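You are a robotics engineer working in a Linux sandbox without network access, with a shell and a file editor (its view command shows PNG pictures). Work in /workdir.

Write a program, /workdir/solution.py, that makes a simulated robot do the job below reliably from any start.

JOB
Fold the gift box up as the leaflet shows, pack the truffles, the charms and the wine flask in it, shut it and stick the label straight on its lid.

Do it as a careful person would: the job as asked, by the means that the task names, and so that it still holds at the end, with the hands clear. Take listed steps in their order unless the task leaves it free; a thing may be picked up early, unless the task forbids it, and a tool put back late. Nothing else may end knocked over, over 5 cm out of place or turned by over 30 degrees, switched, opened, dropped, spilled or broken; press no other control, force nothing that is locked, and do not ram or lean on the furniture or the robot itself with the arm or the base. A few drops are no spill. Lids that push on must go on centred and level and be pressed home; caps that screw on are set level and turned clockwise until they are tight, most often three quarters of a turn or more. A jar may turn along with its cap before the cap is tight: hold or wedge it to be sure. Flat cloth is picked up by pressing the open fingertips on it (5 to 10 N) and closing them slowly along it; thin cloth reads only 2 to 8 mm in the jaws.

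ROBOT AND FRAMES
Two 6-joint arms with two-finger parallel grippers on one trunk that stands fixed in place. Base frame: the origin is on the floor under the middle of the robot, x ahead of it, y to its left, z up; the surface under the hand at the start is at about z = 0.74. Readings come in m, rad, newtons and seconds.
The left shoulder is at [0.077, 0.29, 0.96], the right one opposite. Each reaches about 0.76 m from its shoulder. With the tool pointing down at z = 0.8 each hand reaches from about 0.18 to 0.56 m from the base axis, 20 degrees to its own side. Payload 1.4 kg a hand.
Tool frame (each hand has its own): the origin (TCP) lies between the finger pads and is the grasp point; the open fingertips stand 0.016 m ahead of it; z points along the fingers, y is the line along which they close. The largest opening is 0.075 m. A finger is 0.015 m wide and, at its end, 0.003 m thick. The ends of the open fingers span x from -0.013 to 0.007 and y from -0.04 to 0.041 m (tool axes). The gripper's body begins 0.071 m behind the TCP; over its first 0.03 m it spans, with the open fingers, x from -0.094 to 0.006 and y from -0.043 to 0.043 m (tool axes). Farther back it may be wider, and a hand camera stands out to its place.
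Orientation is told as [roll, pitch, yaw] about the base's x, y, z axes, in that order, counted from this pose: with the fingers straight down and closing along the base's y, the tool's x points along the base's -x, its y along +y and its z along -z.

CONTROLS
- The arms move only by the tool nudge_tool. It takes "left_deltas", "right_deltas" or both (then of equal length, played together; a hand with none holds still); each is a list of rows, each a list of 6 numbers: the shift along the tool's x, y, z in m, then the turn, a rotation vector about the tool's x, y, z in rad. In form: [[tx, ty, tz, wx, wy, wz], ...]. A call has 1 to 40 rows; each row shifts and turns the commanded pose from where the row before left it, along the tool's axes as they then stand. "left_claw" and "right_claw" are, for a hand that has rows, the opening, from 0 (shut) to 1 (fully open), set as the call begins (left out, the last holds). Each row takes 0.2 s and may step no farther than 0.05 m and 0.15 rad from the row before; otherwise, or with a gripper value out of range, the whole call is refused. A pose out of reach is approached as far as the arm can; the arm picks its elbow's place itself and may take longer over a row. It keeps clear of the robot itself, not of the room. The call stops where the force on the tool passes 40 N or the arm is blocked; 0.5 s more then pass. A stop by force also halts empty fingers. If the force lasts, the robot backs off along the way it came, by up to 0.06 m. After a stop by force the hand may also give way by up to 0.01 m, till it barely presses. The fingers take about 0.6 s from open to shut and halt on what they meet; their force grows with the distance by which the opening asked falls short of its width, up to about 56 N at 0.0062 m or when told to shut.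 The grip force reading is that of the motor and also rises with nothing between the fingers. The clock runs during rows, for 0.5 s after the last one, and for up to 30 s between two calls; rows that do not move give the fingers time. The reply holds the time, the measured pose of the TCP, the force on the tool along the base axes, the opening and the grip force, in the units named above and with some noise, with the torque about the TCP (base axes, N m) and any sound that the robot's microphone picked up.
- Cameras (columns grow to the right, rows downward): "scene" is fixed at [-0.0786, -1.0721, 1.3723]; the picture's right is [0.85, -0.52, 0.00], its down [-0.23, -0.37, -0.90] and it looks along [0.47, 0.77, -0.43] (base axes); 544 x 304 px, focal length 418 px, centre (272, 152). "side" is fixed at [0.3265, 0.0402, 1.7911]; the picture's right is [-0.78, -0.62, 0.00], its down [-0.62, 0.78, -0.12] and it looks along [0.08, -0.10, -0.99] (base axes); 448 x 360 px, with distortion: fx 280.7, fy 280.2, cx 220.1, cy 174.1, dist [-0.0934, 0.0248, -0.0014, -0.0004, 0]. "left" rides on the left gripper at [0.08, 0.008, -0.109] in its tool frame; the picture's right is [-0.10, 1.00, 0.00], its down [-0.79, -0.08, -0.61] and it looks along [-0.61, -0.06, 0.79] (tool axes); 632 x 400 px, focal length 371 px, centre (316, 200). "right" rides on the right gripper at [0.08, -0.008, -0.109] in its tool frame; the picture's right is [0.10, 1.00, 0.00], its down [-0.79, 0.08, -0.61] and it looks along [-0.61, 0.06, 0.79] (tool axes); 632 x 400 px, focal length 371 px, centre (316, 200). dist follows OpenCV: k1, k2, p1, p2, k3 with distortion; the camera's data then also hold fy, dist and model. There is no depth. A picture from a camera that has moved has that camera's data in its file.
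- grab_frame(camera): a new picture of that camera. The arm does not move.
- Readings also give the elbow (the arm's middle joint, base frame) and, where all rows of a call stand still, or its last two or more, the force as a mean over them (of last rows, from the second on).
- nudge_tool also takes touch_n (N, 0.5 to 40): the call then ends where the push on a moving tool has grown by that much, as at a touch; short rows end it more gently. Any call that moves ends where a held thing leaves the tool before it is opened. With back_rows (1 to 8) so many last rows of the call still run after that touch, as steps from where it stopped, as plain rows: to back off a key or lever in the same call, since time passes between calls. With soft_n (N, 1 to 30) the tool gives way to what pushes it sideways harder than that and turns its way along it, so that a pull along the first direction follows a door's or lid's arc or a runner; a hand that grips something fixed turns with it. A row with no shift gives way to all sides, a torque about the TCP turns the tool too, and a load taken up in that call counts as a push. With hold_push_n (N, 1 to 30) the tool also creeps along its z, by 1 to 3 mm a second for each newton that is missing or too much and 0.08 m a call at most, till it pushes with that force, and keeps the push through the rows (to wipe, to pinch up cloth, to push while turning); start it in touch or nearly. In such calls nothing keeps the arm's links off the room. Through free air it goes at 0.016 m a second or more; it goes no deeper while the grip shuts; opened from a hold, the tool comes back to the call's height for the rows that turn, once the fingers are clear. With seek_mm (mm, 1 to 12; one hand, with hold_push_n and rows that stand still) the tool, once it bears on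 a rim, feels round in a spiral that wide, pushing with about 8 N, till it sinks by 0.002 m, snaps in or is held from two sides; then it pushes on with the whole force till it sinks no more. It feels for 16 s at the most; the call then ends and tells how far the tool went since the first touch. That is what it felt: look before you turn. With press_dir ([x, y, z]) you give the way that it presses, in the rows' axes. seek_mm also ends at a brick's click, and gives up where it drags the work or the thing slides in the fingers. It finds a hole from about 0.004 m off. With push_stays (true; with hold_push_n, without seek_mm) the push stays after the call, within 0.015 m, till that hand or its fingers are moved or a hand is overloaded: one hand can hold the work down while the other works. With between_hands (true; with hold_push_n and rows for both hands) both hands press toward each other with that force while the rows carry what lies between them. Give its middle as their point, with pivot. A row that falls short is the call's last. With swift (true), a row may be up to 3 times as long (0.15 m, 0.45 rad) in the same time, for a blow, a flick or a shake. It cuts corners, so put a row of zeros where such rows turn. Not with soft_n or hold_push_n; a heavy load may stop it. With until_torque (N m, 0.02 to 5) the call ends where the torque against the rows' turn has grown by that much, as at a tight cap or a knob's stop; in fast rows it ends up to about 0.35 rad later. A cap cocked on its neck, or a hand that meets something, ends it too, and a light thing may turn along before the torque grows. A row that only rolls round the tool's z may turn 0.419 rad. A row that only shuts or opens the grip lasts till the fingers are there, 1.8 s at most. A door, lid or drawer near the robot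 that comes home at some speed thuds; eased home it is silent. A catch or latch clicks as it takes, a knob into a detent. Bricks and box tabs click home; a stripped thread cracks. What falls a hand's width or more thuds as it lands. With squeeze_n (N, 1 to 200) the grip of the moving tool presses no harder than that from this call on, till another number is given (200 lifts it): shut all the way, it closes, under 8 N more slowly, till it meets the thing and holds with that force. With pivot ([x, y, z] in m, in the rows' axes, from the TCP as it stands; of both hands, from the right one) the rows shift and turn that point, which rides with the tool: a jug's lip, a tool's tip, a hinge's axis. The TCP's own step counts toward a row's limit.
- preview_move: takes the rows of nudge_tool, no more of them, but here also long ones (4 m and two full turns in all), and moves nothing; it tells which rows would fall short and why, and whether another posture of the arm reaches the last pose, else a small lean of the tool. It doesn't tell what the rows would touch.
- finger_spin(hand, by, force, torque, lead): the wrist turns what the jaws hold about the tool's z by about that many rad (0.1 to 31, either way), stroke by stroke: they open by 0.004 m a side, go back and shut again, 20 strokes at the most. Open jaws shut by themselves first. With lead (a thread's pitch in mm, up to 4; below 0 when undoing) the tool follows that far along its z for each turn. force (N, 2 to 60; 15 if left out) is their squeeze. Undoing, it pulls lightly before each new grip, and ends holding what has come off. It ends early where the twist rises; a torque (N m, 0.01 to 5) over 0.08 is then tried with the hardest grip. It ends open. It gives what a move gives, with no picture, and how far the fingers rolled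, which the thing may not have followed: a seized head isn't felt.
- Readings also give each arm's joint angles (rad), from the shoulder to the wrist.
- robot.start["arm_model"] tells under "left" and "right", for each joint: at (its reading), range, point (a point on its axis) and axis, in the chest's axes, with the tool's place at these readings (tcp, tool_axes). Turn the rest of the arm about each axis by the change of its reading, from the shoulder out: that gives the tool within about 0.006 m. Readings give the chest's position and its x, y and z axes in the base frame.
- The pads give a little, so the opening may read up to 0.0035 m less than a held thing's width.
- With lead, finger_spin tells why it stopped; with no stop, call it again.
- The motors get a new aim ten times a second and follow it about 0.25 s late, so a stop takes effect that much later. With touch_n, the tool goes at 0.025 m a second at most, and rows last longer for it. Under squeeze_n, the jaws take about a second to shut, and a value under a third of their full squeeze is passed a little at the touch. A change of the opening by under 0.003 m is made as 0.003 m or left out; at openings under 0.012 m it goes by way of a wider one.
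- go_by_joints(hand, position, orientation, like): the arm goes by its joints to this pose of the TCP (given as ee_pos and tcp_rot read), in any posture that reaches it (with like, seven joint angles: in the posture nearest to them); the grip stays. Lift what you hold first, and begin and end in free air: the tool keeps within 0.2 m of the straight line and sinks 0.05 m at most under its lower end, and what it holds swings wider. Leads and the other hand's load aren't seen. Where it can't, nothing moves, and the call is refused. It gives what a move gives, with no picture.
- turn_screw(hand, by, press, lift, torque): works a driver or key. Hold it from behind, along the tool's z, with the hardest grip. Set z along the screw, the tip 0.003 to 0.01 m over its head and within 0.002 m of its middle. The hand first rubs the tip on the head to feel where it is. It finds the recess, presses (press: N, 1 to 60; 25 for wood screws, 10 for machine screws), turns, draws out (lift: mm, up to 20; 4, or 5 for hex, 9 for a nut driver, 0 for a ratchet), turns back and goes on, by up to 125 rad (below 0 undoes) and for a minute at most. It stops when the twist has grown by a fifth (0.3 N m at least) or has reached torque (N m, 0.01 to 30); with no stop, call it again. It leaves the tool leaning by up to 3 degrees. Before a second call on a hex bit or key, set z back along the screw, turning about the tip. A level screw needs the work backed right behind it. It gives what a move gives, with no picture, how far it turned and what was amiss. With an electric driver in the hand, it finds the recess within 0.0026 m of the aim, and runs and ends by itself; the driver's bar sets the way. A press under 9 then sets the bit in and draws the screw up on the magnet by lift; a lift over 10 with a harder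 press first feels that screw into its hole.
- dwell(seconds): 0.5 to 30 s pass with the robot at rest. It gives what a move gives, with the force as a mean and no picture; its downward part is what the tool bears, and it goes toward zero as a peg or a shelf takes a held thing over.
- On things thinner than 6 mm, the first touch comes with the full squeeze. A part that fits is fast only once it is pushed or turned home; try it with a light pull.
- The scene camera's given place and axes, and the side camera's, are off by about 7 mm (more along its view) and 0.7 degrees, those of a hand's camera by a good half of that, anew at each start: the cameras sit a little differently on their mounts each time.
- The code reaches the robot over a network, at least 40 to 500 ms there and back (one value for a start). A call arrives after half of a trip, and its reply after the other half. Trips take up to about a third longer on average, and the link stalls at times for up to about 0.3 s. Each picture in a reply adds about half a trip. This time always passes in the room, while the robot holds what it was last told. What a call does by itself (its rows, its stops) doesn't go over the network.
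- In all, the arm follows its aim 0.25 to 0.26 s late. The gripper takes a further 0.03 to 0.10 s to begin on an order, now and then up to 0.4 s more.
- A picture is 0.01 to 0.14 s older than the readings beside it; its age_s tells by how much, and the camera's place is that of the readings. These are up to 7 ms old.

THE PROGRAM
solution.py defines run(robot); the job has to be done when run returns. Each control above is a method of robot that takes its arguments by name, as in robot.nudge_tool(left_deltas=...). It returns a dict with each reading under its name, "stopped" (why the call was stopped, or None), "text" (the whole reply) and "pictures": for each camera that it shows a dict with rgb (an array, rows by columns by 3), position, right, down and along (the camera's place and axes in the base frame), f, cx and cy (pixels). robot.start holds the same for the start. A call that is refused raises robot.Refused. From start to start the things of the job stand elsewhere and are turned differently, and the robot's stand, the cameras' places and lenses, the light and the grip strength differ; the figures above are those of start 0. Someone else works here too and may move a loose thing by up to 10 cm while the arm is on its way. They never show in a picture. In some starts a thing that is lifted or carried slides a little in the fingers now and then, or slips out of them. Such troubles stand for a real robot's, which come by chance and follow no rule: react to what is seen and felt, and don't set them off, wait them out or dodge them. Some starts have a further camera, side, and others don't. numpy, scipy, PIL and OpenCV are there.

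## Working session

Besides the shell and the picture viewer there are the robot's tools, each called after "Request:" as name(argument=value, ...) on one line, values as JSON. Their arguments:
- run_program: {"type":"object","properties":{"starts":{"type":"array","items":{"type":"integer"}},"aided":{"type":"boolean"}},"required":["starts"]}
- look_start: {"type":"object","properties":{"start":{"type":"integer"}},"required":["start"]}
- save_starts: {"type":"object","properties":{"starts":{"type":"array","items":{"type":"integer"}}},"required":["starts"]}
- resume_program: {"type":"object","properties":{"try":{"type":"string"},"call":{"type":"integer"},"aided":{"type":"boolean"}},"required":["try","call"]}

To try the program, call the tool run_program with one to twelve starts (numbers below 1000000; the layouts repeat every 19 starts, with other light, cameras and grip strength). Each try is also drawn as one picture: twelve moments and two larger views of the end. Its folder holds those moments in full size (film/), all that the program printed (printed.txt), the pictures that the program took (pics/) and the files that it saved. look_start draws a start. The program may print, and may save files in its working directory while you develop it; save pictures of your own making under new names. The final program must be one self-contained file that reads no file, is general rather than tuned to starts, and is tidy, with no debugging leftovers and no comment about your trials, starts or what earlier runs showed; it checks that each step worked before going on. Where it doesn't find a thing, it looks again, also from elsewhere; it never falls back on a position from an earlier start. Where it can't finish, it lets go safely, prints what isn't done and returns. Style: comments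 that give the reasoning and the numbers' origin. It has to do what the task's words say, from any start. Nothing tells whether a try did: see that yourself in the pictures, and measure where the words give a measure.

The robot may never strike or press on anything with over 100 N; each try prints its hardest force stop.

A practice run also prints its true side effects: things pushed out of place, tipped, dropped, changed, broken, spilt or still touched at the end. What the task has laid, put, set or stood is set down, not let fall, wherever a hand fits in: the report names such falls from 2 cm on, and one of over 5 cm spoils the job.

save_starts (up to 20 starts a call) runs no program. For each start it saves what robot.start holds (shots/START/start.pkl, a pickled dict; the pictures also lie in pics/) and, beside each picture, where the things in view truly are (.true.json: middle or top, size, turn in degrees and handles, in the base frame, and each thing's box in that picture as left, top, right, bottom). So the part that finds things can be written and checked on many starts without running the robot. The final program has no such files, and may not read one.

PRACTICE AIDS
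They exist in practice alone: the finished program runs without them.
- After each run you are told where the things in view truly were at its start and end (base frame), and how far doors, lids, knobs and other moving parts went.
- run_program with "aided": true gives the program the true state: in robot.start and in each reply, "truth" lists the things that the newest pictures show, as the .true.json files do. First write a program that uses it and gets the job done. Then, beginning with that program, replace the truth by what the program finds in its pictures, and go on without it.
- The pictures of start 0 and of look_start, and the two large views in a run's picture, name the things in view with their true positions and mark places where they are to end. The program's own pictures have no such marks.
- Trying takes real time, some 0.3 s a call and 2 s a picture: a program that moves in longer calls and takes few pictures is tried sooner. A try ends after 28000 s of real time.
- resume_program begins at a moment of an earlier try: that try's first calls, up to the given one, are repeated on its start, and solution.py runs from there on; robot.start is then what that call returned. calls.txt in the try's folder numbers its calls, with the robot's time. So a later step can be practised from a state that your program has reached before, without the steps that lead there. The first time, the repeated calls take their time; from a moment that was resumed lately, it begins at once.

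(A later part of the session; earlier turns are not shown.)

```bash
cd /workdir; cat src/e_fold.py
```

```text
# ---------------------------------------------------------------- folding floor and walls

# The creases are stiff, and spring back by half of their turn or by some 60 degrees,
# whichever is less. So each is bent well past its place, with the box held against it.

def on_panel(name, angles, X, Y, gap=0.0):
    """A point of the flat blank, `gap` outside the folded panel, and the panel's inward normal."""
    T = panel_poses(angles)[name]
    return apply(T, (X, Y, -gap)), T[:3, 2]


def front_grip(s, out=30, Y=62, z=28, tilt=0):
    """The jaws on the front wall; the wrist leans `out` to leave room for the other arm."""
    R = expm([0, np.radians(tilt), 0]) @ attitude(-90 * s, 0, out * s)
    return Way(R, (-56.5 + z * sind(tilt), Y * s, z * cosd(tilt)), step=15)


def wall_grip(s):
    """The jaws deep on a rolled side wall, near its front end and so clear of the lid."""
    return Way(attitude(0, -8, 0), (-26, 90 * s, 10), step=15)


def clamp(X, z, Y=97, force=(0, 0, 0), step=15):
    """The right hand, open and laid nearly flat; (X, Y, z) is for the near finger's back."""
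    return Way(attitude(-90, 0, -63), (X, -Y, z), (-13.7, -39, 6.8), force, step)


# Between clamping and looking the right wrist makes half a turn, and has only one way round.
HALF_TURNED = Way(attitude(0, 0, -30), (0, -175, 165))


LOOSE = {"back": 9, "lid": 4}           # how far they stray, till the side walls hold them


class Folder(Worker):
    """Folds the blank into an open box."""

    def attempt(self, what, step, *arguments, tries=3):
        """Runs a step, which checks its own result, till it has worked."""
        for _ in range(tries):
            try:
                return step(*arguments)
            except Trouble as trouble:
                why = trouble
                for s in NAME:
                    if s in self.holds:
                        self.hold(s, 8)
                    elif self.arm[s].way.p[2] < TABLE_Z + 160:
                        self.withdraw(s)
        raise Trouble("%s: %s" % (what, why))

    def check(self, side, crease, expected, least, creases=None):
        """Looks whether a crease has stayed bent."""
        self.box.angles[crease] = expected
        views = self.look(side, {crease: 7, **(creases or {})})
        self.box.measure(views, crease, np.arange(-100, 31, 5))
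        if self.box.angles[crease] < least:
            raise Trouble("the crease has not stayed bent")

    # ------------------------------------------------------------ holding the box

    def take(self, side, way, approach, opening, push):
        self.go(side, approach + [way], opening)
        self.go(side, [way.but(rest=3)], 0)
        self.holds[side] = self.box.frame, way
        self.hold(side, push)

    def hold(self, side, push):
        """Presses the held box on the table, where friction keeps it in place."""
        self.go(side, [self.holds[side][1].but(force=(0, 0, -push), rest=1)])

    def take_front(self, side, way, push):
        self.take(side, way, [way.but((-5, 15 * side, 35), 65, step=40), way.but(back=50)], 28, push)

    def take_wall(self, side, push):
        way = wall_grip(side)
        self.take(side, way, [way.but(back=85, step=40, rest=2)], 34, push)

    def let_go(self, side):
        way = self.holds[side][1]
        self.hold(side, 0)
        self.go(side, [way.but(rest=2), way.but(back=(95 - way.p[2]) / -way.R[2, 2])], 27)
        del self.holds[side]

    def carry(self, side, preferred, work, push):
        """Slides the held box to a place that suits `work`, near `preferred` = (x, y, yaw)."""
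        place, (frame, way) = self.find_place(preferred, work), self.holds[side]
        beside = (0, -150 * side, 0)
        if np.linalg.norm(apply(place, beside) - apply(self.box.frame, beside)) > 30:
            self.park(-side)
        self.holds[side] = place @ inv(self.box.frame) @ frame, way
        self.box.frame = place
        self.go(side, [way.but((0, 0, 2)), way.but(force=(0, 0, -push), rest=2)])

    # ------------------------------------------------------------ the front and back walls

    def make_room(self, s):
        """Pushes the blank away from the robot, if the shelf bars hand s from its front edge.

        Gives whether it had to.
        """

        def barred(frame, spare):
            # The hand's hulls are 16 mm too generous on this side.
            way = Way(attitude(-90 * s, -17), (-134, 48 * s, 0), (0, -20 * s, 16))
            return self.arm[s].shortfall([way], frame, 0, 40) > 16 - spare

        start, yaw = self.box.frame, yaw_of(self.box.frame)
        if not barred(start, 3):
            return False
        # Askew, the blank is shorter from front to back.
        for turned in yaw - s * np.arange(0, 30, 3):
            goals = [planar(start[0, 3] + dx, start[1, 3], turned) for dx in range(0, 160, 4)]
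            goal = next((goal for goal in goals if not barred(goal, 8)), start)
            if apply(goal, self.box.outline["tuck"])[:, 0].max() < self.room[1]:
                break
        # A fingertip in each of two opposite corners between ear and flap steers it fully.

        def corner(h, gap, z, squeeze=0.0, step=40):
            inward = np.array([h * s, -h, 0])
            return Way(attitude(-90 * h, 4), (-61.5 * h * s, 147 * h, z) - gap * inward,
                       force=squeeze * inward - (0, 0, 2.5 * (z == 0)), step=step)

        self.both({h: [corner(h, 14, 110), corner(h, 14, 20)] for h in NAME}, {h: 0 for h in NAME})
        for h in NAME:
            self.touch(h, corner(h, 0, 0).R, corner(h, 14, 0).p[:2], force=7)
        paths = {h: [corner(h, 14, 0).within(start), corner(h, 0, 0, 3, 5).within(start)] for h in NAME}
        for t in np.linspace(0, 1, 7)[1:]:
            frame = planar(*((1 - t) * start + t * goal)[:2, 3], (1 - t) * yaw + t * yaw_of(goal))
            for h in NAME:
                paths[h].append(corner(h, 0, 0, 3, 8).within(frame))
        self.both(paths, frame=BASE)
        self.box.frame = goal
        self.both({h: [corner(h, 0, 0, 3).but(rest=3), corner(h, 6, 1, step=5), corner(h, 10, 15, step=7),
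                       corner(h, 14, 110)] for h in NAME})
        return True

    def lift_front(self):
        """Raises the front wall off the table and takes it in the jaws; gives that hand.

        Nothing fits under the flat card. So one hand pins the floor while a fingertip of the
        other bears on the wall's cut edge and lifts it by friction, till it slips off near
        30 degrees. The wall then stays high enough for the fingertip to get under it.
        """
        for k in range(3):
            s = LEFT if yaw_of(self.box.frame) < 0 else RIGHT
            self.park(-s)
            self.look(s, {"front": 5}, (-60, 150, 110))
            if k:       # the last push fell short, so the leaflet may be in the way
                self.room[1] = apply(self.box.frame, self.box.outline["tuck"])[:, 0].max()
            if not self.make_room(s):
                break
        lean, pad, Y = attitude(50 * s, 11, -37 * s), (0, -20 * s, 16), 48 * s

        def pin(push, against=0.0):
            return Way(lean, (-3, 12 * s, 1.5), lowest(lean), (-against, 0, -push))

        def beside(tilt, X, z, force=(0, 0, 0), step=40):
            return Way(attitude(-90 * s, -tilt), (X, Y, z), pad, force, step)

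        def lifting(angle, tilt, push, up=0.0, under=0.0):
            X = -56.5 - 71 * cosd(angle) + under * np.tan(np.radians(tilt))
            return beside(tilt, X, 71 * sind(angle) - under, (push, 0, up))

        self.both({-s: [pin(0).but((3, -82 * s, 120)), pin(0).but((0, 0, 18))],
                   s: [beside(4, -136, 100).but((0, 40 * s, 0)), beside(4, -136, 20)]}, {-s: 0, s: 40})
        self.touch(-s, lean, pin(0).p[:2], 1.5, lowest(lean))
        self.both({-s: [pin(21)], s: [beside(4, -135, 15)]})
        self.touch(s, attitude(-90 * s, -4), (-135, Y), 0, pad, 7)
        self.go(s, [beside(4, -135, 0, (0, 0, -4)), beside(4, -125, 0, (3, 0, -4), 4).but(rest=1)])
        # The crease takes up to 4.5 N at the edge, and the friction there is 0.5: hence 9 N.
        self.both({s: [beside(4, -127.5, 0, (push, 0, -3)) for push in (4.5, 6, 7.5, 9)],
                   -s: [pin(21, against) for against in (2.3, 3.5, 4.7, 5.9)]})
        self.go(s, [lifting(angle, 4 + angle / 3, 9, min(angle / 4, 2)) for angle in range(3, 28, 3)])
        self.both({s: [lifting(27, 15, 4), lifting(24, 16, 0, 0, -3), beside(17, -134, 25),
                       beside(17, -134, 4, step=9)], -s: [pin(17, 3), pin(17)]})
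        self.touch(s, attitude(-90 * s, -17), (-133, Y), 0, pad, 6)
        self.both({s: [lifting(4, 17, push, 0, 4) for push in (1, 3, 5, 6)],
                   -s: [pin(17, against) for against in (1, 2, 3, 4)]})
        self.go(s, [lifting(angle, 17, 6, 2, 4) for angle in (8, 12, 17, 22, 27)])
        self.both({s: [lifting(angle, 18, push, 1, under) for angle, push, under in
                       ((33, 5.5, 4), (40, 5, 5), (47, 4, 8), (54, 3.5, 13), (62, 3, 22))],
                   -s: [pin(17, against) for against in (4, 3, 3, 2, 2)]})
        way = front_grip(s, tilt=-18)
        self.both({s: [way.but(step=8, rest=1)], -s: [pin(12)]}, {s: 20})
        self.go(s, [way.but(rest=3)], 0)
        self.go(-s, [pin(0), pin(0).but((13, -82 * s, 100))])
        self.holds[s] = self.box.frame, way
        try:
            self.check(-s, "front", 72, 50)
        except Trouble:
            self.let_go(s)
            raise
        return s

    def flip(self):
        """Creases the back wall, which is too stiff to lift by friction with the lid on it.

        The left hand pins it, and the right swings the floor up and over it by the front wall.
        """
        lean = attitude(-90, 20, 40)
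        pin = Way(lean, (112, 82, 1.5), lowest(lean))

        def swung(angle, inward, onward):
            radial, tangent = np.array([-cosd(angle), 0, sind(angle)]), np.array([sind(angle), 0, cosd(angle)])
            way = front_grip(RIGHT, z=27, tilt=min(angle / 3 - 5, 8))
            return way.but((113, 0, 1) + 113 * radial, force=onward * tangent - inward * radial, step=12)

        self.go(LEFT, [pin.but((5, 48, 90)), pin.but((0, 0, 14))], 0)
        self.touch(LEFT, lean, pin.p[:2], 1.5, pin.point)
        self.go(LEFT, [pin.but(force=(0, 0, -19))])
        # The two creases take 6 N at the front wall.
        self.go(RIGHT, [swung(angle, min(angle / 7, 14), min(3 + angle / 20, 6)) for angle in range(6, 103, 6)])
        top = 102
        for _ in range(3):
            self.go(RIGHT, [swung(top, 14, 6).but(rest=3)])
            lag = swung(104, 0, 0).p[0] - apply(inv(self.frame(RIGHT)) @ self.arm[RIGHT].true(), TIP)[0]
            if lag < 5:
                break
            top += min(lag / 2, 8)
        # From here on the floor presses the crease on the table, and the pin is in its way.
        self.go(LEFT, [pin.but((38, 58, 70)), Way(attitude(-45, -10, 20), (130, 270, 190), pin.point)])
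        self.go(RIGHT, [swung(max(angle, top), 14 - (angle - 110) / 5, 5) for angle in range(110, 147, 6)])
        self.wait(5)
        self.go(RIGHT, [swung(angle, 3 * (angle > 60), -1) for angle in range(130, -1, -10)])
        self.hold(RIGHT, 10)
        self.box.angles["lid"] = 3
        self.check(LEFT, "back", 62, 45, LOOSE)

    # ------------------------------------------------------------ the ears

    def fold_back_ear(self, s, top):
        """Pushes the ear round from behind."""
        ear, rest = ("back ear", s), self.box.angles["back"]

        def at(angle, yaw, lean_x, lean_y, push=0.0, gap=4):
            # The push also draws the back wall upright, by some degrees a newton.
            wall = min(rest + 4.5 * push * cosd(angle), 87)
            p, normal = on_panel(ear, {"back": wall, ear: angle}, 89, 124 * s, gap)
            return Way(attitude(yaw * s, lean_x, lean_y * s), p, force=push * normal, step=7)

        behind = at(0, 10, 0, 49, gap=17)
        self.go(s, [behind.but((-10, 80 * s, 70), step=40), behind.but((0, 30 * s, 18), step=20), behind], 0)
        self.go(s, [at(0, 10, 0, 49, 1), at(5, 12, 0, 49, 3), at(30, 25, -5, 47, 3.5), at(60, 42, -12, 43, 3),
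                    at(90, 55, -17, 40, 3), at(115, 60, -20, 40, 3), at(top, 60, -22, 40, 3)])
        self.wait(3)
        clear = at(85, 55, -17, 40, gap=12)
        self.go(s, [at(110, 60, -20, 40), clear, clear.but((-10, 70 * s, 70), step=20)])
        self.check(s, ear, top - 62, 55, LOOSE)

    def fold_front_ear(self, s):
        ear = "front ear", s

        def at(angle, yaw, lean_x, lean_y, push=0.0, gap=4):
            p, normal = on_panel(ear, {"front": 90, ear: angle}, -98.5, 126 * s, gap)
            return Way(attitude(yaw * s, lean_x, lean_y * s), p, force=push * normal, step=8)

        before = at(0, -70, -10, 25, gap=15)
        self.go(s, [before.but((0, 50 * s, 90), step=40), before.but(step=15)], 0)
        self.go(s, [at(0, -70, -10, 25, 2), at(22, -65, -12, 25, 3), at(45, -60, -14, 25, 3),
                    at(68, -55, -12, 27, 2), at(90, -50, -10, 30, 2), at(115, -50, -8, 33, 2),
                    at(144, -50, -8, 38, 2)])
        self.wait(3)
        clear = at(85, -50, -10, 30, gap=12)
        self.go(s, [at(110, -50, -8, 33), clear, clear.but((0, 50 * s, 80), step=20)])
        self.check(s, ear, 80, 55, LOOSE)

    # ------------------------------------------------------------ the side walls

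    def raise_flap(self, s):
        """The holding hand tips the box, so that the other can fork the flap and crease it."""
        grip = self.holds[-s][1]
        lift = (1, 0, 16) if s == LEFT else (0, 0, 1)

        def fork(Y, z, lean=48, force=(0, 0, 0), step=12):
            return Way(attitude(0, 0, lean * s), (-15, Y * s, z), (0, 32.5 * s, 16), force, step)

        def at(angle, radius, lean, push=0.0):
            return fork(93.4 + radius * cosd(angle) + 1.5 * sind(angle),
                        1.5 + radius * sind(angle) - 1.5 * cosd(angle), lean,
                        (0, -s * push * sind(angle), push * cosd(angle)))

        self.both({-s: [grip.but(lift).within(about((0, -93 * s, 0), (4.8 * s, 0, 0)))],
                   s: [fork(255, 90, step=40)]}, {s: 65})
        self.go(s, [fork(254, 12, step=25), fork(220, 11, step=8)])
        self.both({-s: [grip.but((0, 0, 2)), grip.but(force=(0, 0, -10))],
                   s: [at(7, 125, 48), at(12, 122, 48, 0.5)]})
        # The fork moves in toward the crease: pushed at its end, the flap would bend at the next one.
        self.go(s, [at(20, 112, 48, 1), at(30, 102, 48, 2), at(45, 97, 45, 2), at(60, 95, 38, 2),
                    at(78, 95, 30, 2)])
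        self.wait(3)
        self.go(s, [at(55, 97, 40), at(35, 105, 48), at(25, 135, 48), at(22, 165, 48), at(45, 200, 40)])
        self.box.angles.update({("top", s): 4, ("inner", s): 3})
        self.check(s, ("outer", s), 26, 14, {**LOOSE, ("top", s): 4})

    def clamp_walls(self):
        """Holds the front and back walls upright with the right hand alone.

        Its far finger draws the back wall in by the flat back ear, and the back of its near
        finger presses the folded front ear down, which rights the front wall.
        """
        slope = 1 / np.tan(np.radians(self.box.angles["back"]))
        self.go(RIGHT, [HALF_TURNED, clamp(20, 190, 150, step=40), clamp(14 + 130 * slope, 190, 112, step=40)], OPENING)
        way = clamp(-22, 62, force=(-3, 0, -13), step=3)
        self.go(RIGHT, [clamp(12 + 130 * slope, 130, 110), clamp(15 + 74 * slope, 74, 100), clamp(0, 72),
                        clamp(-22, 72, force=(-1.5, 0, 0), step=8), way.but(force=(-2, 0, -3)), way.but(rest=2)])
        self.holds[RIGHT] = self.box.frame, way
        self.let_go(LEFT)
        self.box.angles.update(front=90, back=86)

    def set_walls(self):
        """Eases the clamp till both walls lean out a little.

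        Leaning in, a wall would stop the inner wall; leaning out by over 8 degrees, its ear would.
        """
        for _ in range(4):
            self.look(LEFT, {"front": 6, "back": 5, "lid": 3, ("outer", LEFT): 4})
            front, back = self.box.angles["front"] - 86, self.box.angles["back"] - 86
            if max(abs(front), abs(back)) < 2:
                return
            # A degree is 1.1 mm at the height of the far finger, and 0.65 mm at the near one's.
            frame, way = self.holds[RIGHT]
            way = way.but(np.clip((0.8 * back, 0, 1.1 * front), -5, 5), rest=2)
            self.holds[RIGHT] = frame, way
            self.go(RIGHT, [way])

    def roll_wall(self, s):
        """Stands the outer wall up, and turns the inner wall over it into the box."""
        angles = self.box.angles
        end = on_panel(("inner", s), angles, 0, 240 * s)[0]
        under = min(22, np.degrees(np.arctan2(end[2], abs(end[1]) - 93.4)) - 8)

        def stick(angle, radius, lean, push=0.0):
            normal = np.array([0, -s * sind(angle), cosd(angle)])
            p = (-36, s * (93.4 + radius * cosd(angle)), 1.5 + radius * sind(angle))
            return Way(attitude(0, -7, lean * s), p - 5 * normal, force=push * normal, step=12)

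        def over(angle, radius, lean, push=3.0):
            normal = np.array([0, -s * sind(angle), cosd(angle)])
            p = (-36, s * (90 + radius * cosd(angle)), 72 + radius * sind(angle))
            return Way(attitude(0, -7, lean * s), p - 3 * normal, (0, -39 * s, 16), push * normal, 10)

        self.go(s, [stick(45, 200, 40).but(step=40), stick(under - 2, 170, 40), stick(under, 128, 40)], 0)
        self.go(s, [stick(45, 126, 40, 1), stick(60, 124, 36, 1.5), stick(75, 122, 28, 1.5),
                    stick(90, 120, 22, 2), over(100, 50, 20, 0).but((0, 2 * s, 0))])
        # Opened, the inner finger goes on with the flap while the outer one stays outside the box.
        self.go(s, [over(100, 50, 20, 0).but(rest=2)], OPENING)
        self.go(s, [over(110, 45, 20), over(130, 42, 18), over(150, 42, 15), over(170, 42, 12),
                    over(190, 48, 8), over(210, 54, 4)])

    def lock_wall(self, s):
        """Pinches the two layers together and slides down them, till the tabs click into the floor."""
        grip, clicks = wall_grip(s), self.clicks
        for _ in range(3):
            for width in (55, 40, 25):
                self.go(s, [grip.but((0, s * min(5 - width / 2, 0), 28), rest=1)], width)
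            self.go(s, [grip.but((0, -2 * s, 28), rest=3)], 0)
            self.go(s, [grip.but((0, 0, 28), rest=3)], 0, squeeze_n=18)
            self.go(s, [grip.but(force=(0, 0, -20), step=4, rest=1)])
            self.go(s, [grip.but(rest=2)], 0, squeeze_n=200)
            if self.clicks > clicks:
                self.holds[s] = self.box.frame, grip
                self.box.angles.update({(name, s): 90 for name in
                                        ("outer", "top", "inner", "front ear", "back ear")})
                return
            self.go(s, [grip.but(rest=2), grip.but((0, 0, 28))], 30)
        raise Trouble("the %s wall's tabs don't click home" % NAME[s])

    def seat_wall(self, s):
        """Presses the wall's top down on the ears, which sets the front and back walls square."""
        R = wall_grip(s).R
        above = Way(R, (-30, 89 * s, 92), lowest(R))
        self.go(s, [above.but(rest=1), above.but((8, -2 * s, -10), rest=1)], 0)
        self.go(s, [above.but((8, -2 * s, -17), force=(0, 0, -18), step=3, rest=3), above.but(step=8)])

    # ------------------------------------------------------------ in the leaflet's order

    def raise_walls(self):
        s = self.attempt("raising the front wall", self.lift_front)

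        def work(job):
            job.holds[s] = job.holds[s][0], front_grip(s)
            job.hold(s, 6)
            job.box.angles["front"] = 90
            job.look(-s, {"front": 3})
            if s == LEFT:
                job.take_front(RIGHT, front_grip(RIGHT), 6)
                job.let_go(LEFT)
                job.look(LEFT, {"front": 3})
            job.attempt("raising the back wall", job.flip)

        self.holds[s] = self.holds[s][0], front_grip(s, tilt=-4)
        self.carry(s, (310, -20, 0), work, 0)
        work(self)

    def fold_left_ears(self):
        def work(job):
            job.look(LEFT, LOOSE)
            job.attempt("folding an ear", job.fold_back_ear, LEFT, 138)
            job.attempt("folding an ear", job.fold_front_ear, LEFT)
            job.attempt("raising the left wall", job.raise_flap, LEFT)

        self.carry(RIGHT, (330, -10, 0), work, 8)
        work(self)

    def fold_left_side(self):
        def work(job):
            job.look(LEFT, {**LOOSE, ("outer", LEFT): 4})
            job.take_front(LEFT, front_grip(LEFT, 28, 56, 45), 8)
            job.let_go(RIGHT)
            job.look(RIGHT, LOOSE)
            job.attempt("folding an ear", job.fold_front_ear, RIGHT)
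            job.clamp_walls()
            job.set_walls()
            job.roll_wall(LEFT)
            job.lock_wall(LEFT)
            job.go(RIGHT, [clamp(-10, 75, step=10), clamp(20, 78, 104), clamp(30, 130, 125, step=30),
                           clamp(20, 160, 160, step=30), HALF_TURNED])
            del job.holds[RIGHT]
            job.box.angles.update(front=83, back=83)

        self.carry(RIGHT, (345, 0, 3), work, 8)
        work(self)

    def fold_right_side(self):
        def work(job):
            job.look(RIGHT, {"front": 3, "back": 3, "lid": 4})
            job.attempt("folding an ear", job.fold_back_ear, RIGHT, 146)
            job.attempt("raising the right wall", job.raise_flap, RIGHT)
            job.roll_wall(RIGHT)
            job.lock_wall(RIGHT)
            for s in NAME:
                job.hold(-s, 8)
                job.let_go(s)
                job.seat_wall(s)
                if s == LEFT:
                    job.take_wall(s, 8)
            job.box.angles.update(front=89, back=89, lid=0)

        self.carry(LEFT, (330, 50, 0), work, 8)
        work(self)
        self.park(RIGHT)
```

```bash
cd /workdir; cat src/f_pack.py src/g_run.py src/x_dev.py; cat v/t27.py; cat tools/l.sh
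```

```text
# ---------------------------------------------------------------- packing, shutting, labelling

LID_TOP = 71.5
LABEL_PLACE = pose(None, (0, -18, LID_TOP))     # on the leaflet it lies right of the lid's middle
LABEL_ON_FEEDER = pose(None, (-43, 0, 75))      # it overhangs toward the robot
# The way from the tray into the box leads round the lid's wing.
PACK_ROUTE = [Way(attitude(-90), p, step=30)
              for p in ((10, 200, 105), (-25, 150, 105), (-15, 60, 105), (0, 0, 105))]


def on_tuck(lid, tuck):
    """The motions of the tuck flap and of the lid, from their flat places."""
    poses = panel_poses({"back": 89, "lid": lid, "tuck": tuck})
    return poses["tuck"], poses["lid"]


def label_ways(R):
    """The outermost of the waypoints by which the label is peeled off or laid on."""
    return [Way(R, p) for p in ((-66, 0, 40), (-52, 0, 0), (-22, 0, 0), (20, 0, 90))]


class Job(Folder):
    """Packs, shuts and labels the folded box."""

    def __init__(self, robot):
        super().__init__(robot)
        self.goods = make_goods()
        self.label = Thing.block((80, 70), white, (0, 0.2))
        self.stack = 3.0                # height of the floor, or of the goods on it

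    # ------------------------------------------------------------ the goods

    def item_grip(self, item):
        """The frame in which to take one of the goods, either way round, and the grip in it."""
        first = 180 * (abs(yaw_of(item.frame)) > 90)
        for lean, turn in itertools.product((0, 6, 12, 18, 25, -6, -12), (0, 180)):
            # Leaning across the item, the jaws turn it square to them as they shut.
            grip = Way(attitude(-90, -lean * cosd(turn)), (0, 0, 8), step=12)
            frame = item.frame @ pose(turn_z(first + turn))
            if self.arm[LEFT].reaches([grip, grip.but((0, 0, 100))], frame):
                return frame, grip
        raise Trouble("it is out of reach")

    def find_item(self, item):
        """Finds one of the goods, on the tray or off it, and ends with the open hand over it."""
        for x, y in ((0, 0), (0, -130), (-100, 0), (100, 0), (0, 100)):
            centre = self.tray.frame[:3, 3] + (x, y, 0)
            self.aim(LEFT, attitude(-80), centre, 340)
            view = self.view(LEFT)
            view.hide(self.box.hulls(), 3)
            item.frame = planar(*centre[:2], 0)
            if item.search([view], 180, 180, 12, 15) < 0.3:
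                continue
            for height in (100, 34):
                item.search([view], 16, 12, 4)
                item.fit([view], (8, 6), reaches=(10, 6, 4, 3))
                spot = apply(inv(self.tray.frame), item.frame[:3, 3])
                item.frame[2, 3] = TABLE_Z - 5 * (abs(spot[0]) > 135 or abs(spot[1]) > 75)
                frame, grip = self.item_grip(item)
                self.go(LEFT, [grip.but((0, (height - 34) / 2, height), step=40, rest=SETTLE)], frame=frame)
                view = self.view(LEFT)
            if item.search([view], 20, 12, 4) > 0.2 and item.fit([view], (8, 6), reaches=(14, 10, 6, 4, 3)) > 0.5:
                self.adopt(LEFT, view)
                return item.frame @ pose(turn_z(180 * ((frame[:3, 0] @ item.frame[:3, 0]) < 0))), grip
        raise Trouble("it isn't found")

    def pack_item(self, name, Y):
        """Lays one of the goods on those that are in the box, lengthwise, with its middle at Y."""
        item, down = self.goods[name], attitude(-90)
        self.look(LEFT, {"lid": 3})
        frame, grip = self.find_item(item)
        self.go(LEFT, [grip.but(rest=1)], frame=frame)
        self.go(LEFT, [grip.but(rest=5)], 0, frame, squeeze_n=30)
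        try:
            self.check_grip()
            self.go(LEFT, [grip.but((0, 0, 12), step=6), grip.but((0, 0, 92), step=25)], frame=frame)
            self.check_grip()
            self.go(LEFT, PACK_ROUTE[:-1] + [Way(down, (-5, Y, 100), rest=3)])
            self.check_grip()
        except Trouble:
            self.go(LEFT, [self.arm[LEFT].way.but(rest=2)], OPENING, BASE, squeeze_n=200)
            raise
        laid = Way(down, (0, Y, self.stack + 3), step=4)
        self.go(LEFT, [laid.but((0, 0, 9), step=20), laid.but(force=(0, 0, -4), rest=1)])
        self.go(LEFT, [laid.but((0, 0, 1), rest=2)], 58, squeeze_n=200)
        self.go(LEFT, [Way(down, (0, Y, 70), step=20), Way(down, (-8, Y, 100), step=20), PACK_ROUTE[1]])
        self.stack += item.heights[1] - 5

    def check_grip(self):
        if not 38 < self.arm[LEFT].width < 56:      # the goods are 46 to 50 mm wide
            raise Trouble("it isn't in the jaws")

    def pack(self):
        def work(job):
            job.let_go(LEFT)
            job.go(LEFT, PACK_ROUTE + [PACK_ROUTE[-1].but((0, 0, -100))])

        # Turned to the left, the upright lid is out of the way of the left wrist.
        self.carry(LEFT, (358, 0, 27), work, 5)
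        self.let_go(LEFT)
        self.go(LEFT, [Way(wall_grip(LEFT).R, (-62, 90, 105)), Way(attitude(-90), (-62, 130, 105))])
        # The first lies to the left, as the fingers widen to the right; the others leave room
        # for a finger beside the left wall.
        for name, Y in zip(self.goods, (10, 0, -4)):
            self.attempt("packing the " + name, self.pack_item, name, Y, tries=4)

    # ------------------------------------------------------------ the lid

    def fold_wing(self, s):
        wing = "wing", s

        def at(angle, yaw, lean_x, lean_y, push=0.0, gap=4):
            # The push first swings the lid forward a little.
            p, normal = on_panel(wing, {"back": 89, "lid": 2.7 * push * cosd(angle), wing: angle},
                                 188, 130 * s, gap)
            return Way(attitude(yaw * s, lean_x, lean_y * s), p, force=push * normal, step=9)

        behind = at(0, 10, 0, 45, gap=16)
        self.go(s, [behind.but((-20, 75 * s, 20), step=40), behind.but((0, 45 * s, 12), step=20), behind], 0)
        self.go(s, [at(0, 10, 0, 45, 1), at(30, 25, -7, 43, 3), at(60, 42, -15, 40, 3), at(90, 55, -24, 36, 3),
                    at(120, 60, -32, 34, 3), at(148, 60, -38, 34, 3)])
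        self.wait(3)
        clear = at(85, 55, -24, 36, gap=14)
        self.go(s, [at(120, 60, -32, 34), clear, clear.but((-20, 60 * s, 20), step=20)])
        self.check(s, wing, 86, 70, {"lid": 4})

    def fold_tuck(self):
        """Takes the tuck flap from the side and twists it, with the lid drawn back against that."""

        def pinch(lid, tuck, push=0.0):
            T, lid_pose = on_tuck(lid, tuck)
            z, x = np.array([-sind(68), -cosd(68), 0]), np.array([-cosd(68), sind(68), 0])
            return Way(T[:3, :3] @ np.c_[x, np.cross(z, x), z], apply(T, (265, 40, 1.5)),
                       force=-push * lid_pose[:3, 2], step=14)

        lid, tuck = self.box.angles.get("lid", 0), self.box.angles.get("tuck", 0)
        grip = pinch(lid - 2, tuck + 12)
        self.go(LEFT, [grip.but((-50, 90, -20), 50, step=40), grip.but(back=50), grip], 50)
        self.go(LEFT, [grip.but(rest=3)], 0)
        self.go(LEFT, [pinch(-42 * t, 12 + 82 * t, 4.5) for t in (0.33, 0.67, 1)])
        self.wait(1)
        self.go(LEFT, [pinch(-12, 48)])
        self.go(LEFT, [pinch(-12, 48).but(rest=2), pinch(-16, 48).but(back=52),
                       pinch(-16, 48).but((-50, 100, -30), 52, step=40)], 40)
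        self.box.angles["lid"] = -12
        self.check(LEFT, "tuck", 48, 30, {"lid": 6})

    def close_lid(self):
        """One finger keeps the tuck flap in past the front wall, while the other brings the lid down."""

        def near(lid, tuck, width, push=0.0, gap=0.0, tilt=0):
            T = on_tuck(lid, tuck)[0]
            return Way(expm([0, np.radians(tilt), 0]) @ attitude(-90, 0, 22), apply(T, (281.5, 25, -0.5 - gap)),
                       (5.5, -width / 2, 16), push * T[:3, 2], 10)

        def far(lid, tilt, push=0.0, gap=0.0):
            T = on_tuck(lid, 0)[1]
            return Way(expm([0, np.radians(tilt), 0]) @ attitude(-90, 0, 22), apply(T, (191, 25, -0.5 - gap)),
                       (5.5, 31, 16), (0, 0, -push), 7)

        lid, tuck = self.box.angles["lid"], self.box.angles["tuck"]
        above = near(lid, tuck, 55, gap=30)
        self.go(LEFT, [above.but((-30, 140, 20), step=40), above.but((0, 0, 18), step=40), above,
                       near(lid, tuck, 55, gap=8)], 55)
        self.go(LEFT, [near(max(lid, l), max(tuck, t), 55, push) for l, t, push in
                       ((-9, 55, 1), (-3, 70, 2), (2, 85, 3), (3, 100, 3.5), (3, 112, 3.5))])
        self.go(LEFT, [near(max(lid, l), 116, 47, tilt=min(0, 31 - l)).but(force=(-0.5, 0, -4.5), rest=2 * (l == 5))
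                       for l in (5, 15, 30, 45, 55, 62, 68)], 47)
        self.go(LEFT, [far(70, -15, 4), far(72, 0, 5).but(rest=1), far(78, 3, 5), far(84, 3, 6), far(89, 3, 7),
                       far(91, 3, 10)], 62)
        self.wait(2)
        self.go(LEFT, [far(90, 3, gap=6), far(90, 3, gap=15), far(90, 3, gap=70).but(step=20)])
        self.box.angles.update({"tuck": 90, ("wing", LEFT): 90, ("wing", RIGHT): 90})
        self.check(LEFT, "lid", 90, 85)

    def shut(self):
        def work(job):
            job.look(RIGHT, {"lid": 3})
            job.attempt("folding a wing", job.fold_wing, RIGHT)
            job.take_front(RIGHT, front_grip(RIGHT, 42, 46, 48), 14)
            job.let_go(LEFT)
            job.go(LEFT, [Way(wall_grip(LEFT).R, (-62, 110, 110))])
            job.look(LEFT, {"lid": 3})
            job.attempt("folding a wing", job.fold_wing, LEFT)
            job.attempt("folding the tuck flap", job.fold_tuck)
            job.let_go(RIGHT)
            job.park(RIGHT)
            job.look(LEFT, {"lid": 4, "tuck": 6})
            job.attempt("shutting the lid", job.close_lid)

        def work_and_label(job):        # the shut box can't be gripped to move it again
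            work(job)
            job.go(RIGHT, [way.within(LABEL_PLACE) for way in label_ways(R)])

        self.label.frame = self.feeder.frame @ LABEL_ON_FEEDER
        R = self.label_attitude(0.02)
        self.look(LEFT, {"lid": 3})
        self.go(LEFT, [Way(attitude(-90), (-62, 130, 105)), Way(wall_grip(LEFT).R, (-62, 90, 105))])
        self.take_wall(LEFT, 8)
        self.carry(LEFT, (345, 0, 8), work_and_label, 14)
        work(self)

    # ------------------------------------------------------------ the label

    def find_label(self):
        for k in range(4):
            self.aim(RIGHT, attitude(0), apply(self.feeder.frame, (-20, 0, 75)), 230 + 40 * k)
            view = self.view(RIGHT, screened=False)
            self.feeder.search([view, self.view(None, screened=False)], 110, 24)
            self.feeder.fit([view], (15, 8))
            self.label.frame = self.feeder.frame @ LABEL_ON_FEEDER
            self.label.search([view], 12, 6, 3)
            if self.label.fit([view], (6, 4), reaches=(10, 6, 4, 3, 3)) > 0.6:
                return self.adopt(RIGHT, view)
        raise Trouble("the label isn't found")

    def label_attitude(self, box_weight):
        """The flattest attitude in which the right hand can take the label, and lay it."""
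        best, frames = np.inf, (self.label.frame, self.box.frame @ LABEL_PLACE)
        for pitch, heading, roll in itertools.product((52, 58, 64, 70), (0, 12, -12, 24, -24), (1, -1)):
            z, x = turn_z(heading)[:, 0], -roll * turn_z(heading)[:, 1]
            R = expm([0, np.radians(pitch), 0]) @ np.c_[x, np.cross(z, x), z]
            short = [self.arm[RIGHT].shortfall(label_ways(R), frame, 4, 36) for frame in frames]
            cost = short[0] + box_weight * short[1] + (pitch + abs(heading)) / 20
            if cost < best:
                best, choice = cost, R
                self.lab = np.round(short).tolist(), pitch, heading, roll
        return choice

    def peel_label(self, R):
        """Lifts the overhanging end with the lower finger, shuts on it, and peels the label off."""

        def lower(X, z, width):
            return Way(R, (X, 0, z), (0, -np.sign(R[2, 1]) * width / 2, 16), step=4)

        self.go(RIGHT, [Way(R, (-55, 0, 45), rest=SETTLE)], 36, self.label.frame)
        view = self.view(RIGHT, screened=False)
        if self.label.fit([view], (3, 2), reaches=(14, 10, 6, 4, 3, 3)) < 0.6:
            raise Trouble("the label has been moved")
        self.adopt(RIGHT, view)
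        frame = self.label.frame
        self.go(RIGHT, [Way(R, (-46, 0, 6), step=15), lower(-52, -10, 36).but(step=8), lower(-38, -10, 36),
                        lower(-34, -3, 36), lower(-30, 1, 36), lower(-24, 5, 18).but(rest=1)], frame=frame)
        # Shut on at once, the label would stand on edge between the pads.
        self.go(RIGHT, [lower(-24, 5, 18).but(rest=3), lower(-23, 5, 0).but(rest=1)], 18, frame)
        self.go(RIGHT, [lower(-23, 5, 0).but(rest=4)], 0, frame)
        self.go(RIGHT, [Way(R, (z / 2 - 25, 0, z), step=4) for z in (18, 32, 48, 65, 90)], frame=frame)
        self.view(RIGHT, screened=False)

    def lay_label(self, R):
        """Sets the far edge down first, and rolls the label on along the path of peeling."""
        frame = self.box.frame @ LABEL_PLACE
        lower = (0, -np.sign(R[2, 1]) * 7, 16)
        self.go(RIGHT, [Way(R, (4, -100, 85), step=30), Way(R, (0, 0, 62), step=20, rest=SETTLE)], frame=frame)
        self.view(RIGHT)
        self.go(RIGHT, [Way(R, (0.53 * z - 26, 0, z), step=4, rest=1) for z in (50, 44, 34, 20, 6)], frame=frame)
        self.go(RIGHT, [Way(R, (-26, 0, 4), lower, step=3, rest=2), Way(R, (-56, 0, 6), lower, step=5),
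                        Way(R, (-66, 0, 40), lower, step=12)], 14, frame)

    def press_label(self):
        """Dabs the label down all over; rubbing would drag the light box along."""
        R = attitude(45, -15)
        self.go(RIGHT, [Way(R, (30, 0, 25), lowest(R))], 0, self.label.frame)
        for X, Y in itertools.product((28, 0, -32), (0, -24, 24)):
            above = Way(R, (X, Y, 8), lowest(R), step=14)
            self.go(RIGHT, [above, above.but((0, 0, -8), force=(0, 0, -7), step=4, rest=2), above.but(step=5)],
                    frame=self.label.frame)
        self.go(RIGHT, [Way(R, (-30, -30, 80), lowest(R))], frame=self.label.frame)

    def stick_label(self):
        self.park(LEFT)
        self.look(RIGHT)
        self.find_label()
        R = self.label_attitude(1)
        self.peel_label(R)
        self.lay_label(R)
        self.label.frame = self.box.frame @ LABEL_PLACE
        self.press_label()
        self.aim(RIGHT, attitude(45), self.label.frame[:3, 3], 220)
        self.view(RIGHT)

    def prepare(self):
        self.calibrate()
        self.survey()

    def steps(self):
        return [("finding the things", self.prepare),
                ("raising the front and back walls", self.raise_walls),
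                ("folding the ears in", self.fold_left_ears),
                ("folding the left side wall", self.fold_left_side),
                ("folding the right side wall", self.fold_right_side),
                ("packing the goods", self.pack),
                ("shutting the box", self.shut),
                ("sticking the label on", self.stick_label)]

    def stand_back(self):
        """Lets go of the box where it stands, and takes both hands away."""
        for s in NAME:
            try:
                self.arm[s].rebase(self.arm[s].told)
                if s in self.holds:
                    self.go(s, [self.arm[s].way.but(rest=3)], max(28, self.arm[s].width), BASE)
                    del self.holds[s]
                if self.arm[s].way.p[2] < TABLE_Z + 160:
                    self.withdraw(s)
                self.park(s)
            except (Trouble, self.robot.Refused):
                print("The %s hand could not be taken away." % NAME[s])


def run(robot):
    job = Job(robot)
    steps = job.steps()
    for k, (_, step) in enumerate(steps):
        try:
            step()
        except (Trouble, robot.Refused) as trouble:
            print("Stopped (%s). Not done: %s." % (trouble, ", ".join(what for what, _ in steps[k:])))
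            break
    job.stand_back()

import pickle,sys,io,time
np.set_printoptions(precision=1,floatmode='fixed',suppress=True,linewidth=170)
LOG=open('dbg.txt','w')
def dbg(*a): print(*a,file=LOG,flush=True)
SHORT={'front wall':('F','front'),'back wall':('B','back'),'lid':('L','lid'),'tuck flap':('T','tuck')}
for s_ in NAME:
    for n_,k_,p_ in(('front ear','fe','front ear'),('back ear','be','back ear'),('outer wall','o','outer'),('wall top','t','top'),('inner wall','i','inner'),('lid wing','w','wing')): SHORT[NAME[s_]+' '+n_]=(NAME[s_][0]+k_,(p_,s_))
CODE={v[1]:v[0] for v in SHORT.values()}
def xyy(T): return np.array([T[0,3],T[1,3],yaw_of(T)])
def tframe(t,z=TABLE_Z): return planar(t['centre'][0]*1e3,t['centre'][1]*1e3,(t['yaw']+270)%360-180,z)
class _P(pickle.Pickler):
    def persistent_id(s,o):
        if (isinstance(o,type) or type(o).__name__=='function') and globals().get(getattr(o,'__name__',None)) is o: return o.__name__
def dump(o,f): _P(open(f,'wb')).dump(o)
def undump(f,G=None):
    class U(pickle.Unpickler):
        def persistent_load(s,n): return (G or globals())[n]
    return U(open(f,'rb')).load()
def jpg(p): return dict(p,rgb=cv2.imencode('.png',np.asarray(p['rgb']))[1])
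class Hooks:
    base=0;nview=0;keep=True
    def init_dev(s): s.truth={};s.note(s.robot.start)
    def note(s,r):
        for t in r.get('truth') or []: s.truth[t['name']]=dict(t,seen=r.get('time_s'))
        s.now=r.get('time_s') or getattr(s,'now',0)
    def tang(s): return {SHORT[n[9:]][1]:t['now'] for n,t in s.truth.items() if n[9:] in SHORT}
    def ttext(s):
        o=['%s=%.0f'%(CODE[k],v) for k,v in s.tang().items() if abs(v)>1.9];t=s.truth.get('gift box')
        return ' '.join(sorted(o))+(' box(%.0f %.0f y%.0f t%.0f)'%(*xyy(tframe(t)),t['tilt']) if t else '')
    def call(s,tool,**k):
        r=super().call(tool,**k);s.reply=r;s.note(r)
        ex=[l for l in r['text'].split('\n') if l and not l.startswith(('left_','right_','chest','time_s','left joints','right joints','stops so far'))]
        if ex and tool!='grab_frame': dbg('   !!',' '.join(ex)[:200])
        return r
    def view(s,side,picture=None,doubt=None,screened=True):
        name=NAME.get(side,'scene')
        if not picture: r=s.robot.grab_frame(camera=name);s.note(r);picture=r['pictures'][name]
        if s.keep: s.nview+=1;dump(dict(side=side,pic=jpg(picture),state=s.state(),tag=getattr(s,'stage','')),'view%03d.pkl'%s.nview)
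        return super().view(side,picture,doubt,screened)
    def state(s): return {k:v for k,v in s.__dict__.items() if k not in('robot','reply','watch','split')}
    def save(s,name):
        dump(s.state(),name+'.pkl');dbg('SAVED',name,'call',s.base+s.robot._n-1,'t=%.0f'%s.now)

def sh(a):
    return ' '.join('LR'[x<0] if x in(1,-1) and isinstance(x,int) else x if isinstance(x,str) else CODE.get(x,'') if isinstance(x,tuple) and isinstance(x[0],str) else '' for x in a if not isinstance(x,(dict,np.ndarray,Way,Thing,list)) and not callable(x))
def traced(name):
    def f(s,*a,**k):
        if 'both' in s.__dict__: return getattr(super(Dev,s),name)(*a,**k)
        old=getattr(s,'stage','');s.stage=name;c=s.base+s.robot._n-1
        if s.keep: dump(s.state(),'c%d.pkl'%c)
        try: r=getattr(super(Dev,s),name)(*a,**k)
        except Trouble as t: dbg('%.0f c%d'%(s.now,c),name,sh(a),'TROUBLE',t,'|',s.ttext());raise
        finally: s.stage=old
        if name not in s.quiet: dbg('%.0f c%d'%(s.now,c),name,sh(a),'|',s.ttext())
        return r
    return f
class Dev(Hooks,Job):
    quiet=()
    def __init__(s,robot,state=None,base=0):
        if state:
            s.__dict__.update(undump('/workdir/runs/'+state+'.pkl'));s.robot=robot;s.base=base;s.note(robot.start)
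        else: Job.__init__(s,robot);s.init_dev()
    def err(s,thing,name,mod=360,turn=0):
        t=s.truth.get(name)
        if not t: return ''
        e=xyy(thing.frame)-xyy(tframe(t));e[2]=(e[2]+turn+mod/2)%mod-mod/2;return '%s e(%.1f %.1f y%.1f)'%(name[-5:],*e)
    def aerr(s):
        T=s.tang();return ' '.join('%s%+.0f'%(CODE[k],s.box.angles.get(k,0)-v) for k,v in T.items() if abs(s.box.angles.get(k,0)-v)>2.5)
    def look(s,side,*a,**k):
        r=super().look(side,*a,**k);dbg('    look','LR'[side<0],'v%d q%.2f'%(s.nview-1,getattr(s,'q_',0)),s.err(s.box,'gift box')[5:],s.aerr(),'sh',s.arm[side].shift);return r
    watch=()
    split=()
    def play(s,paths,*a,**k):
        if s.stage in s.split and len(paths)==1 and len(next(iter(paths.values())))>1:
            (h,W),=paths.items()
            for w in W:
                r=s.play({h:[w]},*a,**k)
                if r: break
            return r
        r=super().play(paths,*a,**k)
        if s.stage in s.watch:
            o=[]
            for h in paths:
                A=s.arm[h];F=inv(s.frame(h));o.append('%s %s>%s F%s w%.0f'%('LR'[h<0],apply(F,A.way.p).round().astype(int),apply(F@A.true(),A.way.point).round().astype(int),A.felt.round().astype(int),A.width))
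            dbg('      c%d'%(s.base+s.robot._n-1),*o,'|',s.ttext())
        return r
    stage=''
    def settle(s,side,way,frame,opening=None):
        a=s.arm[side];s.go(side,[way.but(rest=SETTLE)],opening,frame);d=np.linalg.norm(a.read[:3,3]-a.told[:3,3])
        if d>2.5: dbg('    settle off %.1f'%d)
        if d>4: a.rebase(a.read)
    def match(s,views,*a):
        r=super().match(views,*a);s.q_=np.concatenate([s.box.edges(v,3)[4] for v in views]).mean()
        if not r: dbg('    nomatch v%d %.2f'%(s.nview-1,s.q_))
        return r
    def calibrate(s):
        super().calibrate();dbg('%.0f cal'%s.now,s.err(s.box,'gift box'),*[np.degrees(a.offsets) for a in s.arm.values()])
    def survey(s):
        super().survey();dbg('%.0f survey'%s.now,s.err(s.tray,'gift tray',180),s.err(s.feeder,'label feeder',90))
    def find_item(s,item):
        r=super().find_item(item);n=[k for k,v in s.goods.items() if v is item][0];dbg('    item v%d'%s.nview,s.err(item,n,180,90*(n=='wine flask')),'sh',s.arm[1].shift);return r
    def find_label(s):
        super().find_label();dbg('    label v%d'%s.nview,s.err(s.label,'label',180),'sh',s.arm[-1].shift)
    def main(s,first=0,last=99):
        for k,(what,step) in list(enumerate(s.steps()))[first:last+1]:
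            try: step()
            except (Trouble,s.robot.Refused) as t: print('STOP',what,t);dbg('STOP',what,t);return False
            s.save('s%d'%(k+1))
        if last>=99: s.stand_back()
        dbg('END',s.ttext(),*[(n,t['centre'],t['yaw'],t['tilt']) for n,t in s.truth.items() if n in('truffles','charms','wine flask','label')]);return True
for n_ in 'make_room lift_front flip fold_back_ear fold_front_ear raise_flap clamp_walls set_walls roll_wall lock_wall seat_wall carry pack_item fold_wing fold_tuck close_lid peel_label lay_label press_label'.split(): setattr(Dev,n_,traced(n_))
import sys;sys.path.insert(0,'/workdir/tools');import chk
from off import *
d=pickle.load(open('shots/7/start.pkl','rb'));A={s:Arm(s,d) for s in NAME};H=chk.handpts(0)[::2];far=H[:,2]<-6
def ev(s,wall,angle,yaw,lx,ly,X,Y,B,gap=4):
    ear='back ear',s;an={'back':wall,ear:angle,'front':90};p,n=on_panel(ear,an,X,Y*s,gap);w=Way(attitude(yaw*s,lx,ly*s),p);P=apply(w.pose(),H);PP=panel_poses(an)
    o={chk.nm(n):chk.pdist(n,PP[n],P[far] if n==ear else P).min() for n in(('wing',s),'lid','back',ear,('front ear',s))};o['tab']=P[far,2].min()
    q,e=A[s].chain.inverse(B@w.pose(),A[s].chain.at);o['j']=np.degrees(np.minimum(q-A[s].chain.range[:,0],A[s].chain.range[:,1]-q)).min()-e;return o
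def show(path,X,Y):
  for s,rest,B in((1,55,planar(330,-10,0)),(1,68,planar(330,-100,0)),(1,80,planar(330,-10,0)),(-1,83,planar(330,55,0))):
    m={};P=np.array(path,float)
    for t in np.linspace(0,len(P)-1,20):
        a,yaw,lx,ly,F=[np.interp(t,range(len(P)),c) for c in P.T]
        for k,v in ev(s,min(rest+4.5*F*cosd(a),87),a,yaw,lx,ly,X,Y,B).items():
            if v<m.get(k,(999,))[0]: m[k]=(v,a)
    print(s,rest,*['%s %.0f@%.0f'%(k,*v) for k,v in m.items()])
if __name__=='__main__':
  show([(0,10,0,49,1),(5,12,0,49,3),(30,25,-5,47,3.5),(60,42,-12,43,3),(90,55,-17,40,3),(115,60,-20,40,3),(138,60,-22,40,3)],89,124)
  show([(0,10,0,58,1),(5,12,-3,58,3),(30,25,-12,55,3.5),(60,42,-22,47,3),(90,55,-28,40,3),(115,60,-32,38,3),(138,60,-34,36,3)],87,126)
  show([(0,25,0,56,1),(5,25,-3,56,3),(30,35,-12,53,3.5),(60,48,-22,47,3),(90,55,-28,40,3),(115,60,-32,38,3),(138,60,-34,36,3)],87,126)
#!/bin/sh
/workdir/tools/last.sh 260 | grep -v '^ \+[LR] ' | sed -E 's/ [lr](fe|be|o|t|i)=(8[6-9]|9[0-4])//g; s/ ?\b[BF]=(8[89]|9[01])//g; s/\[ +/[/g; s/  +/ /g' | cut -c1-${1:-170}
```

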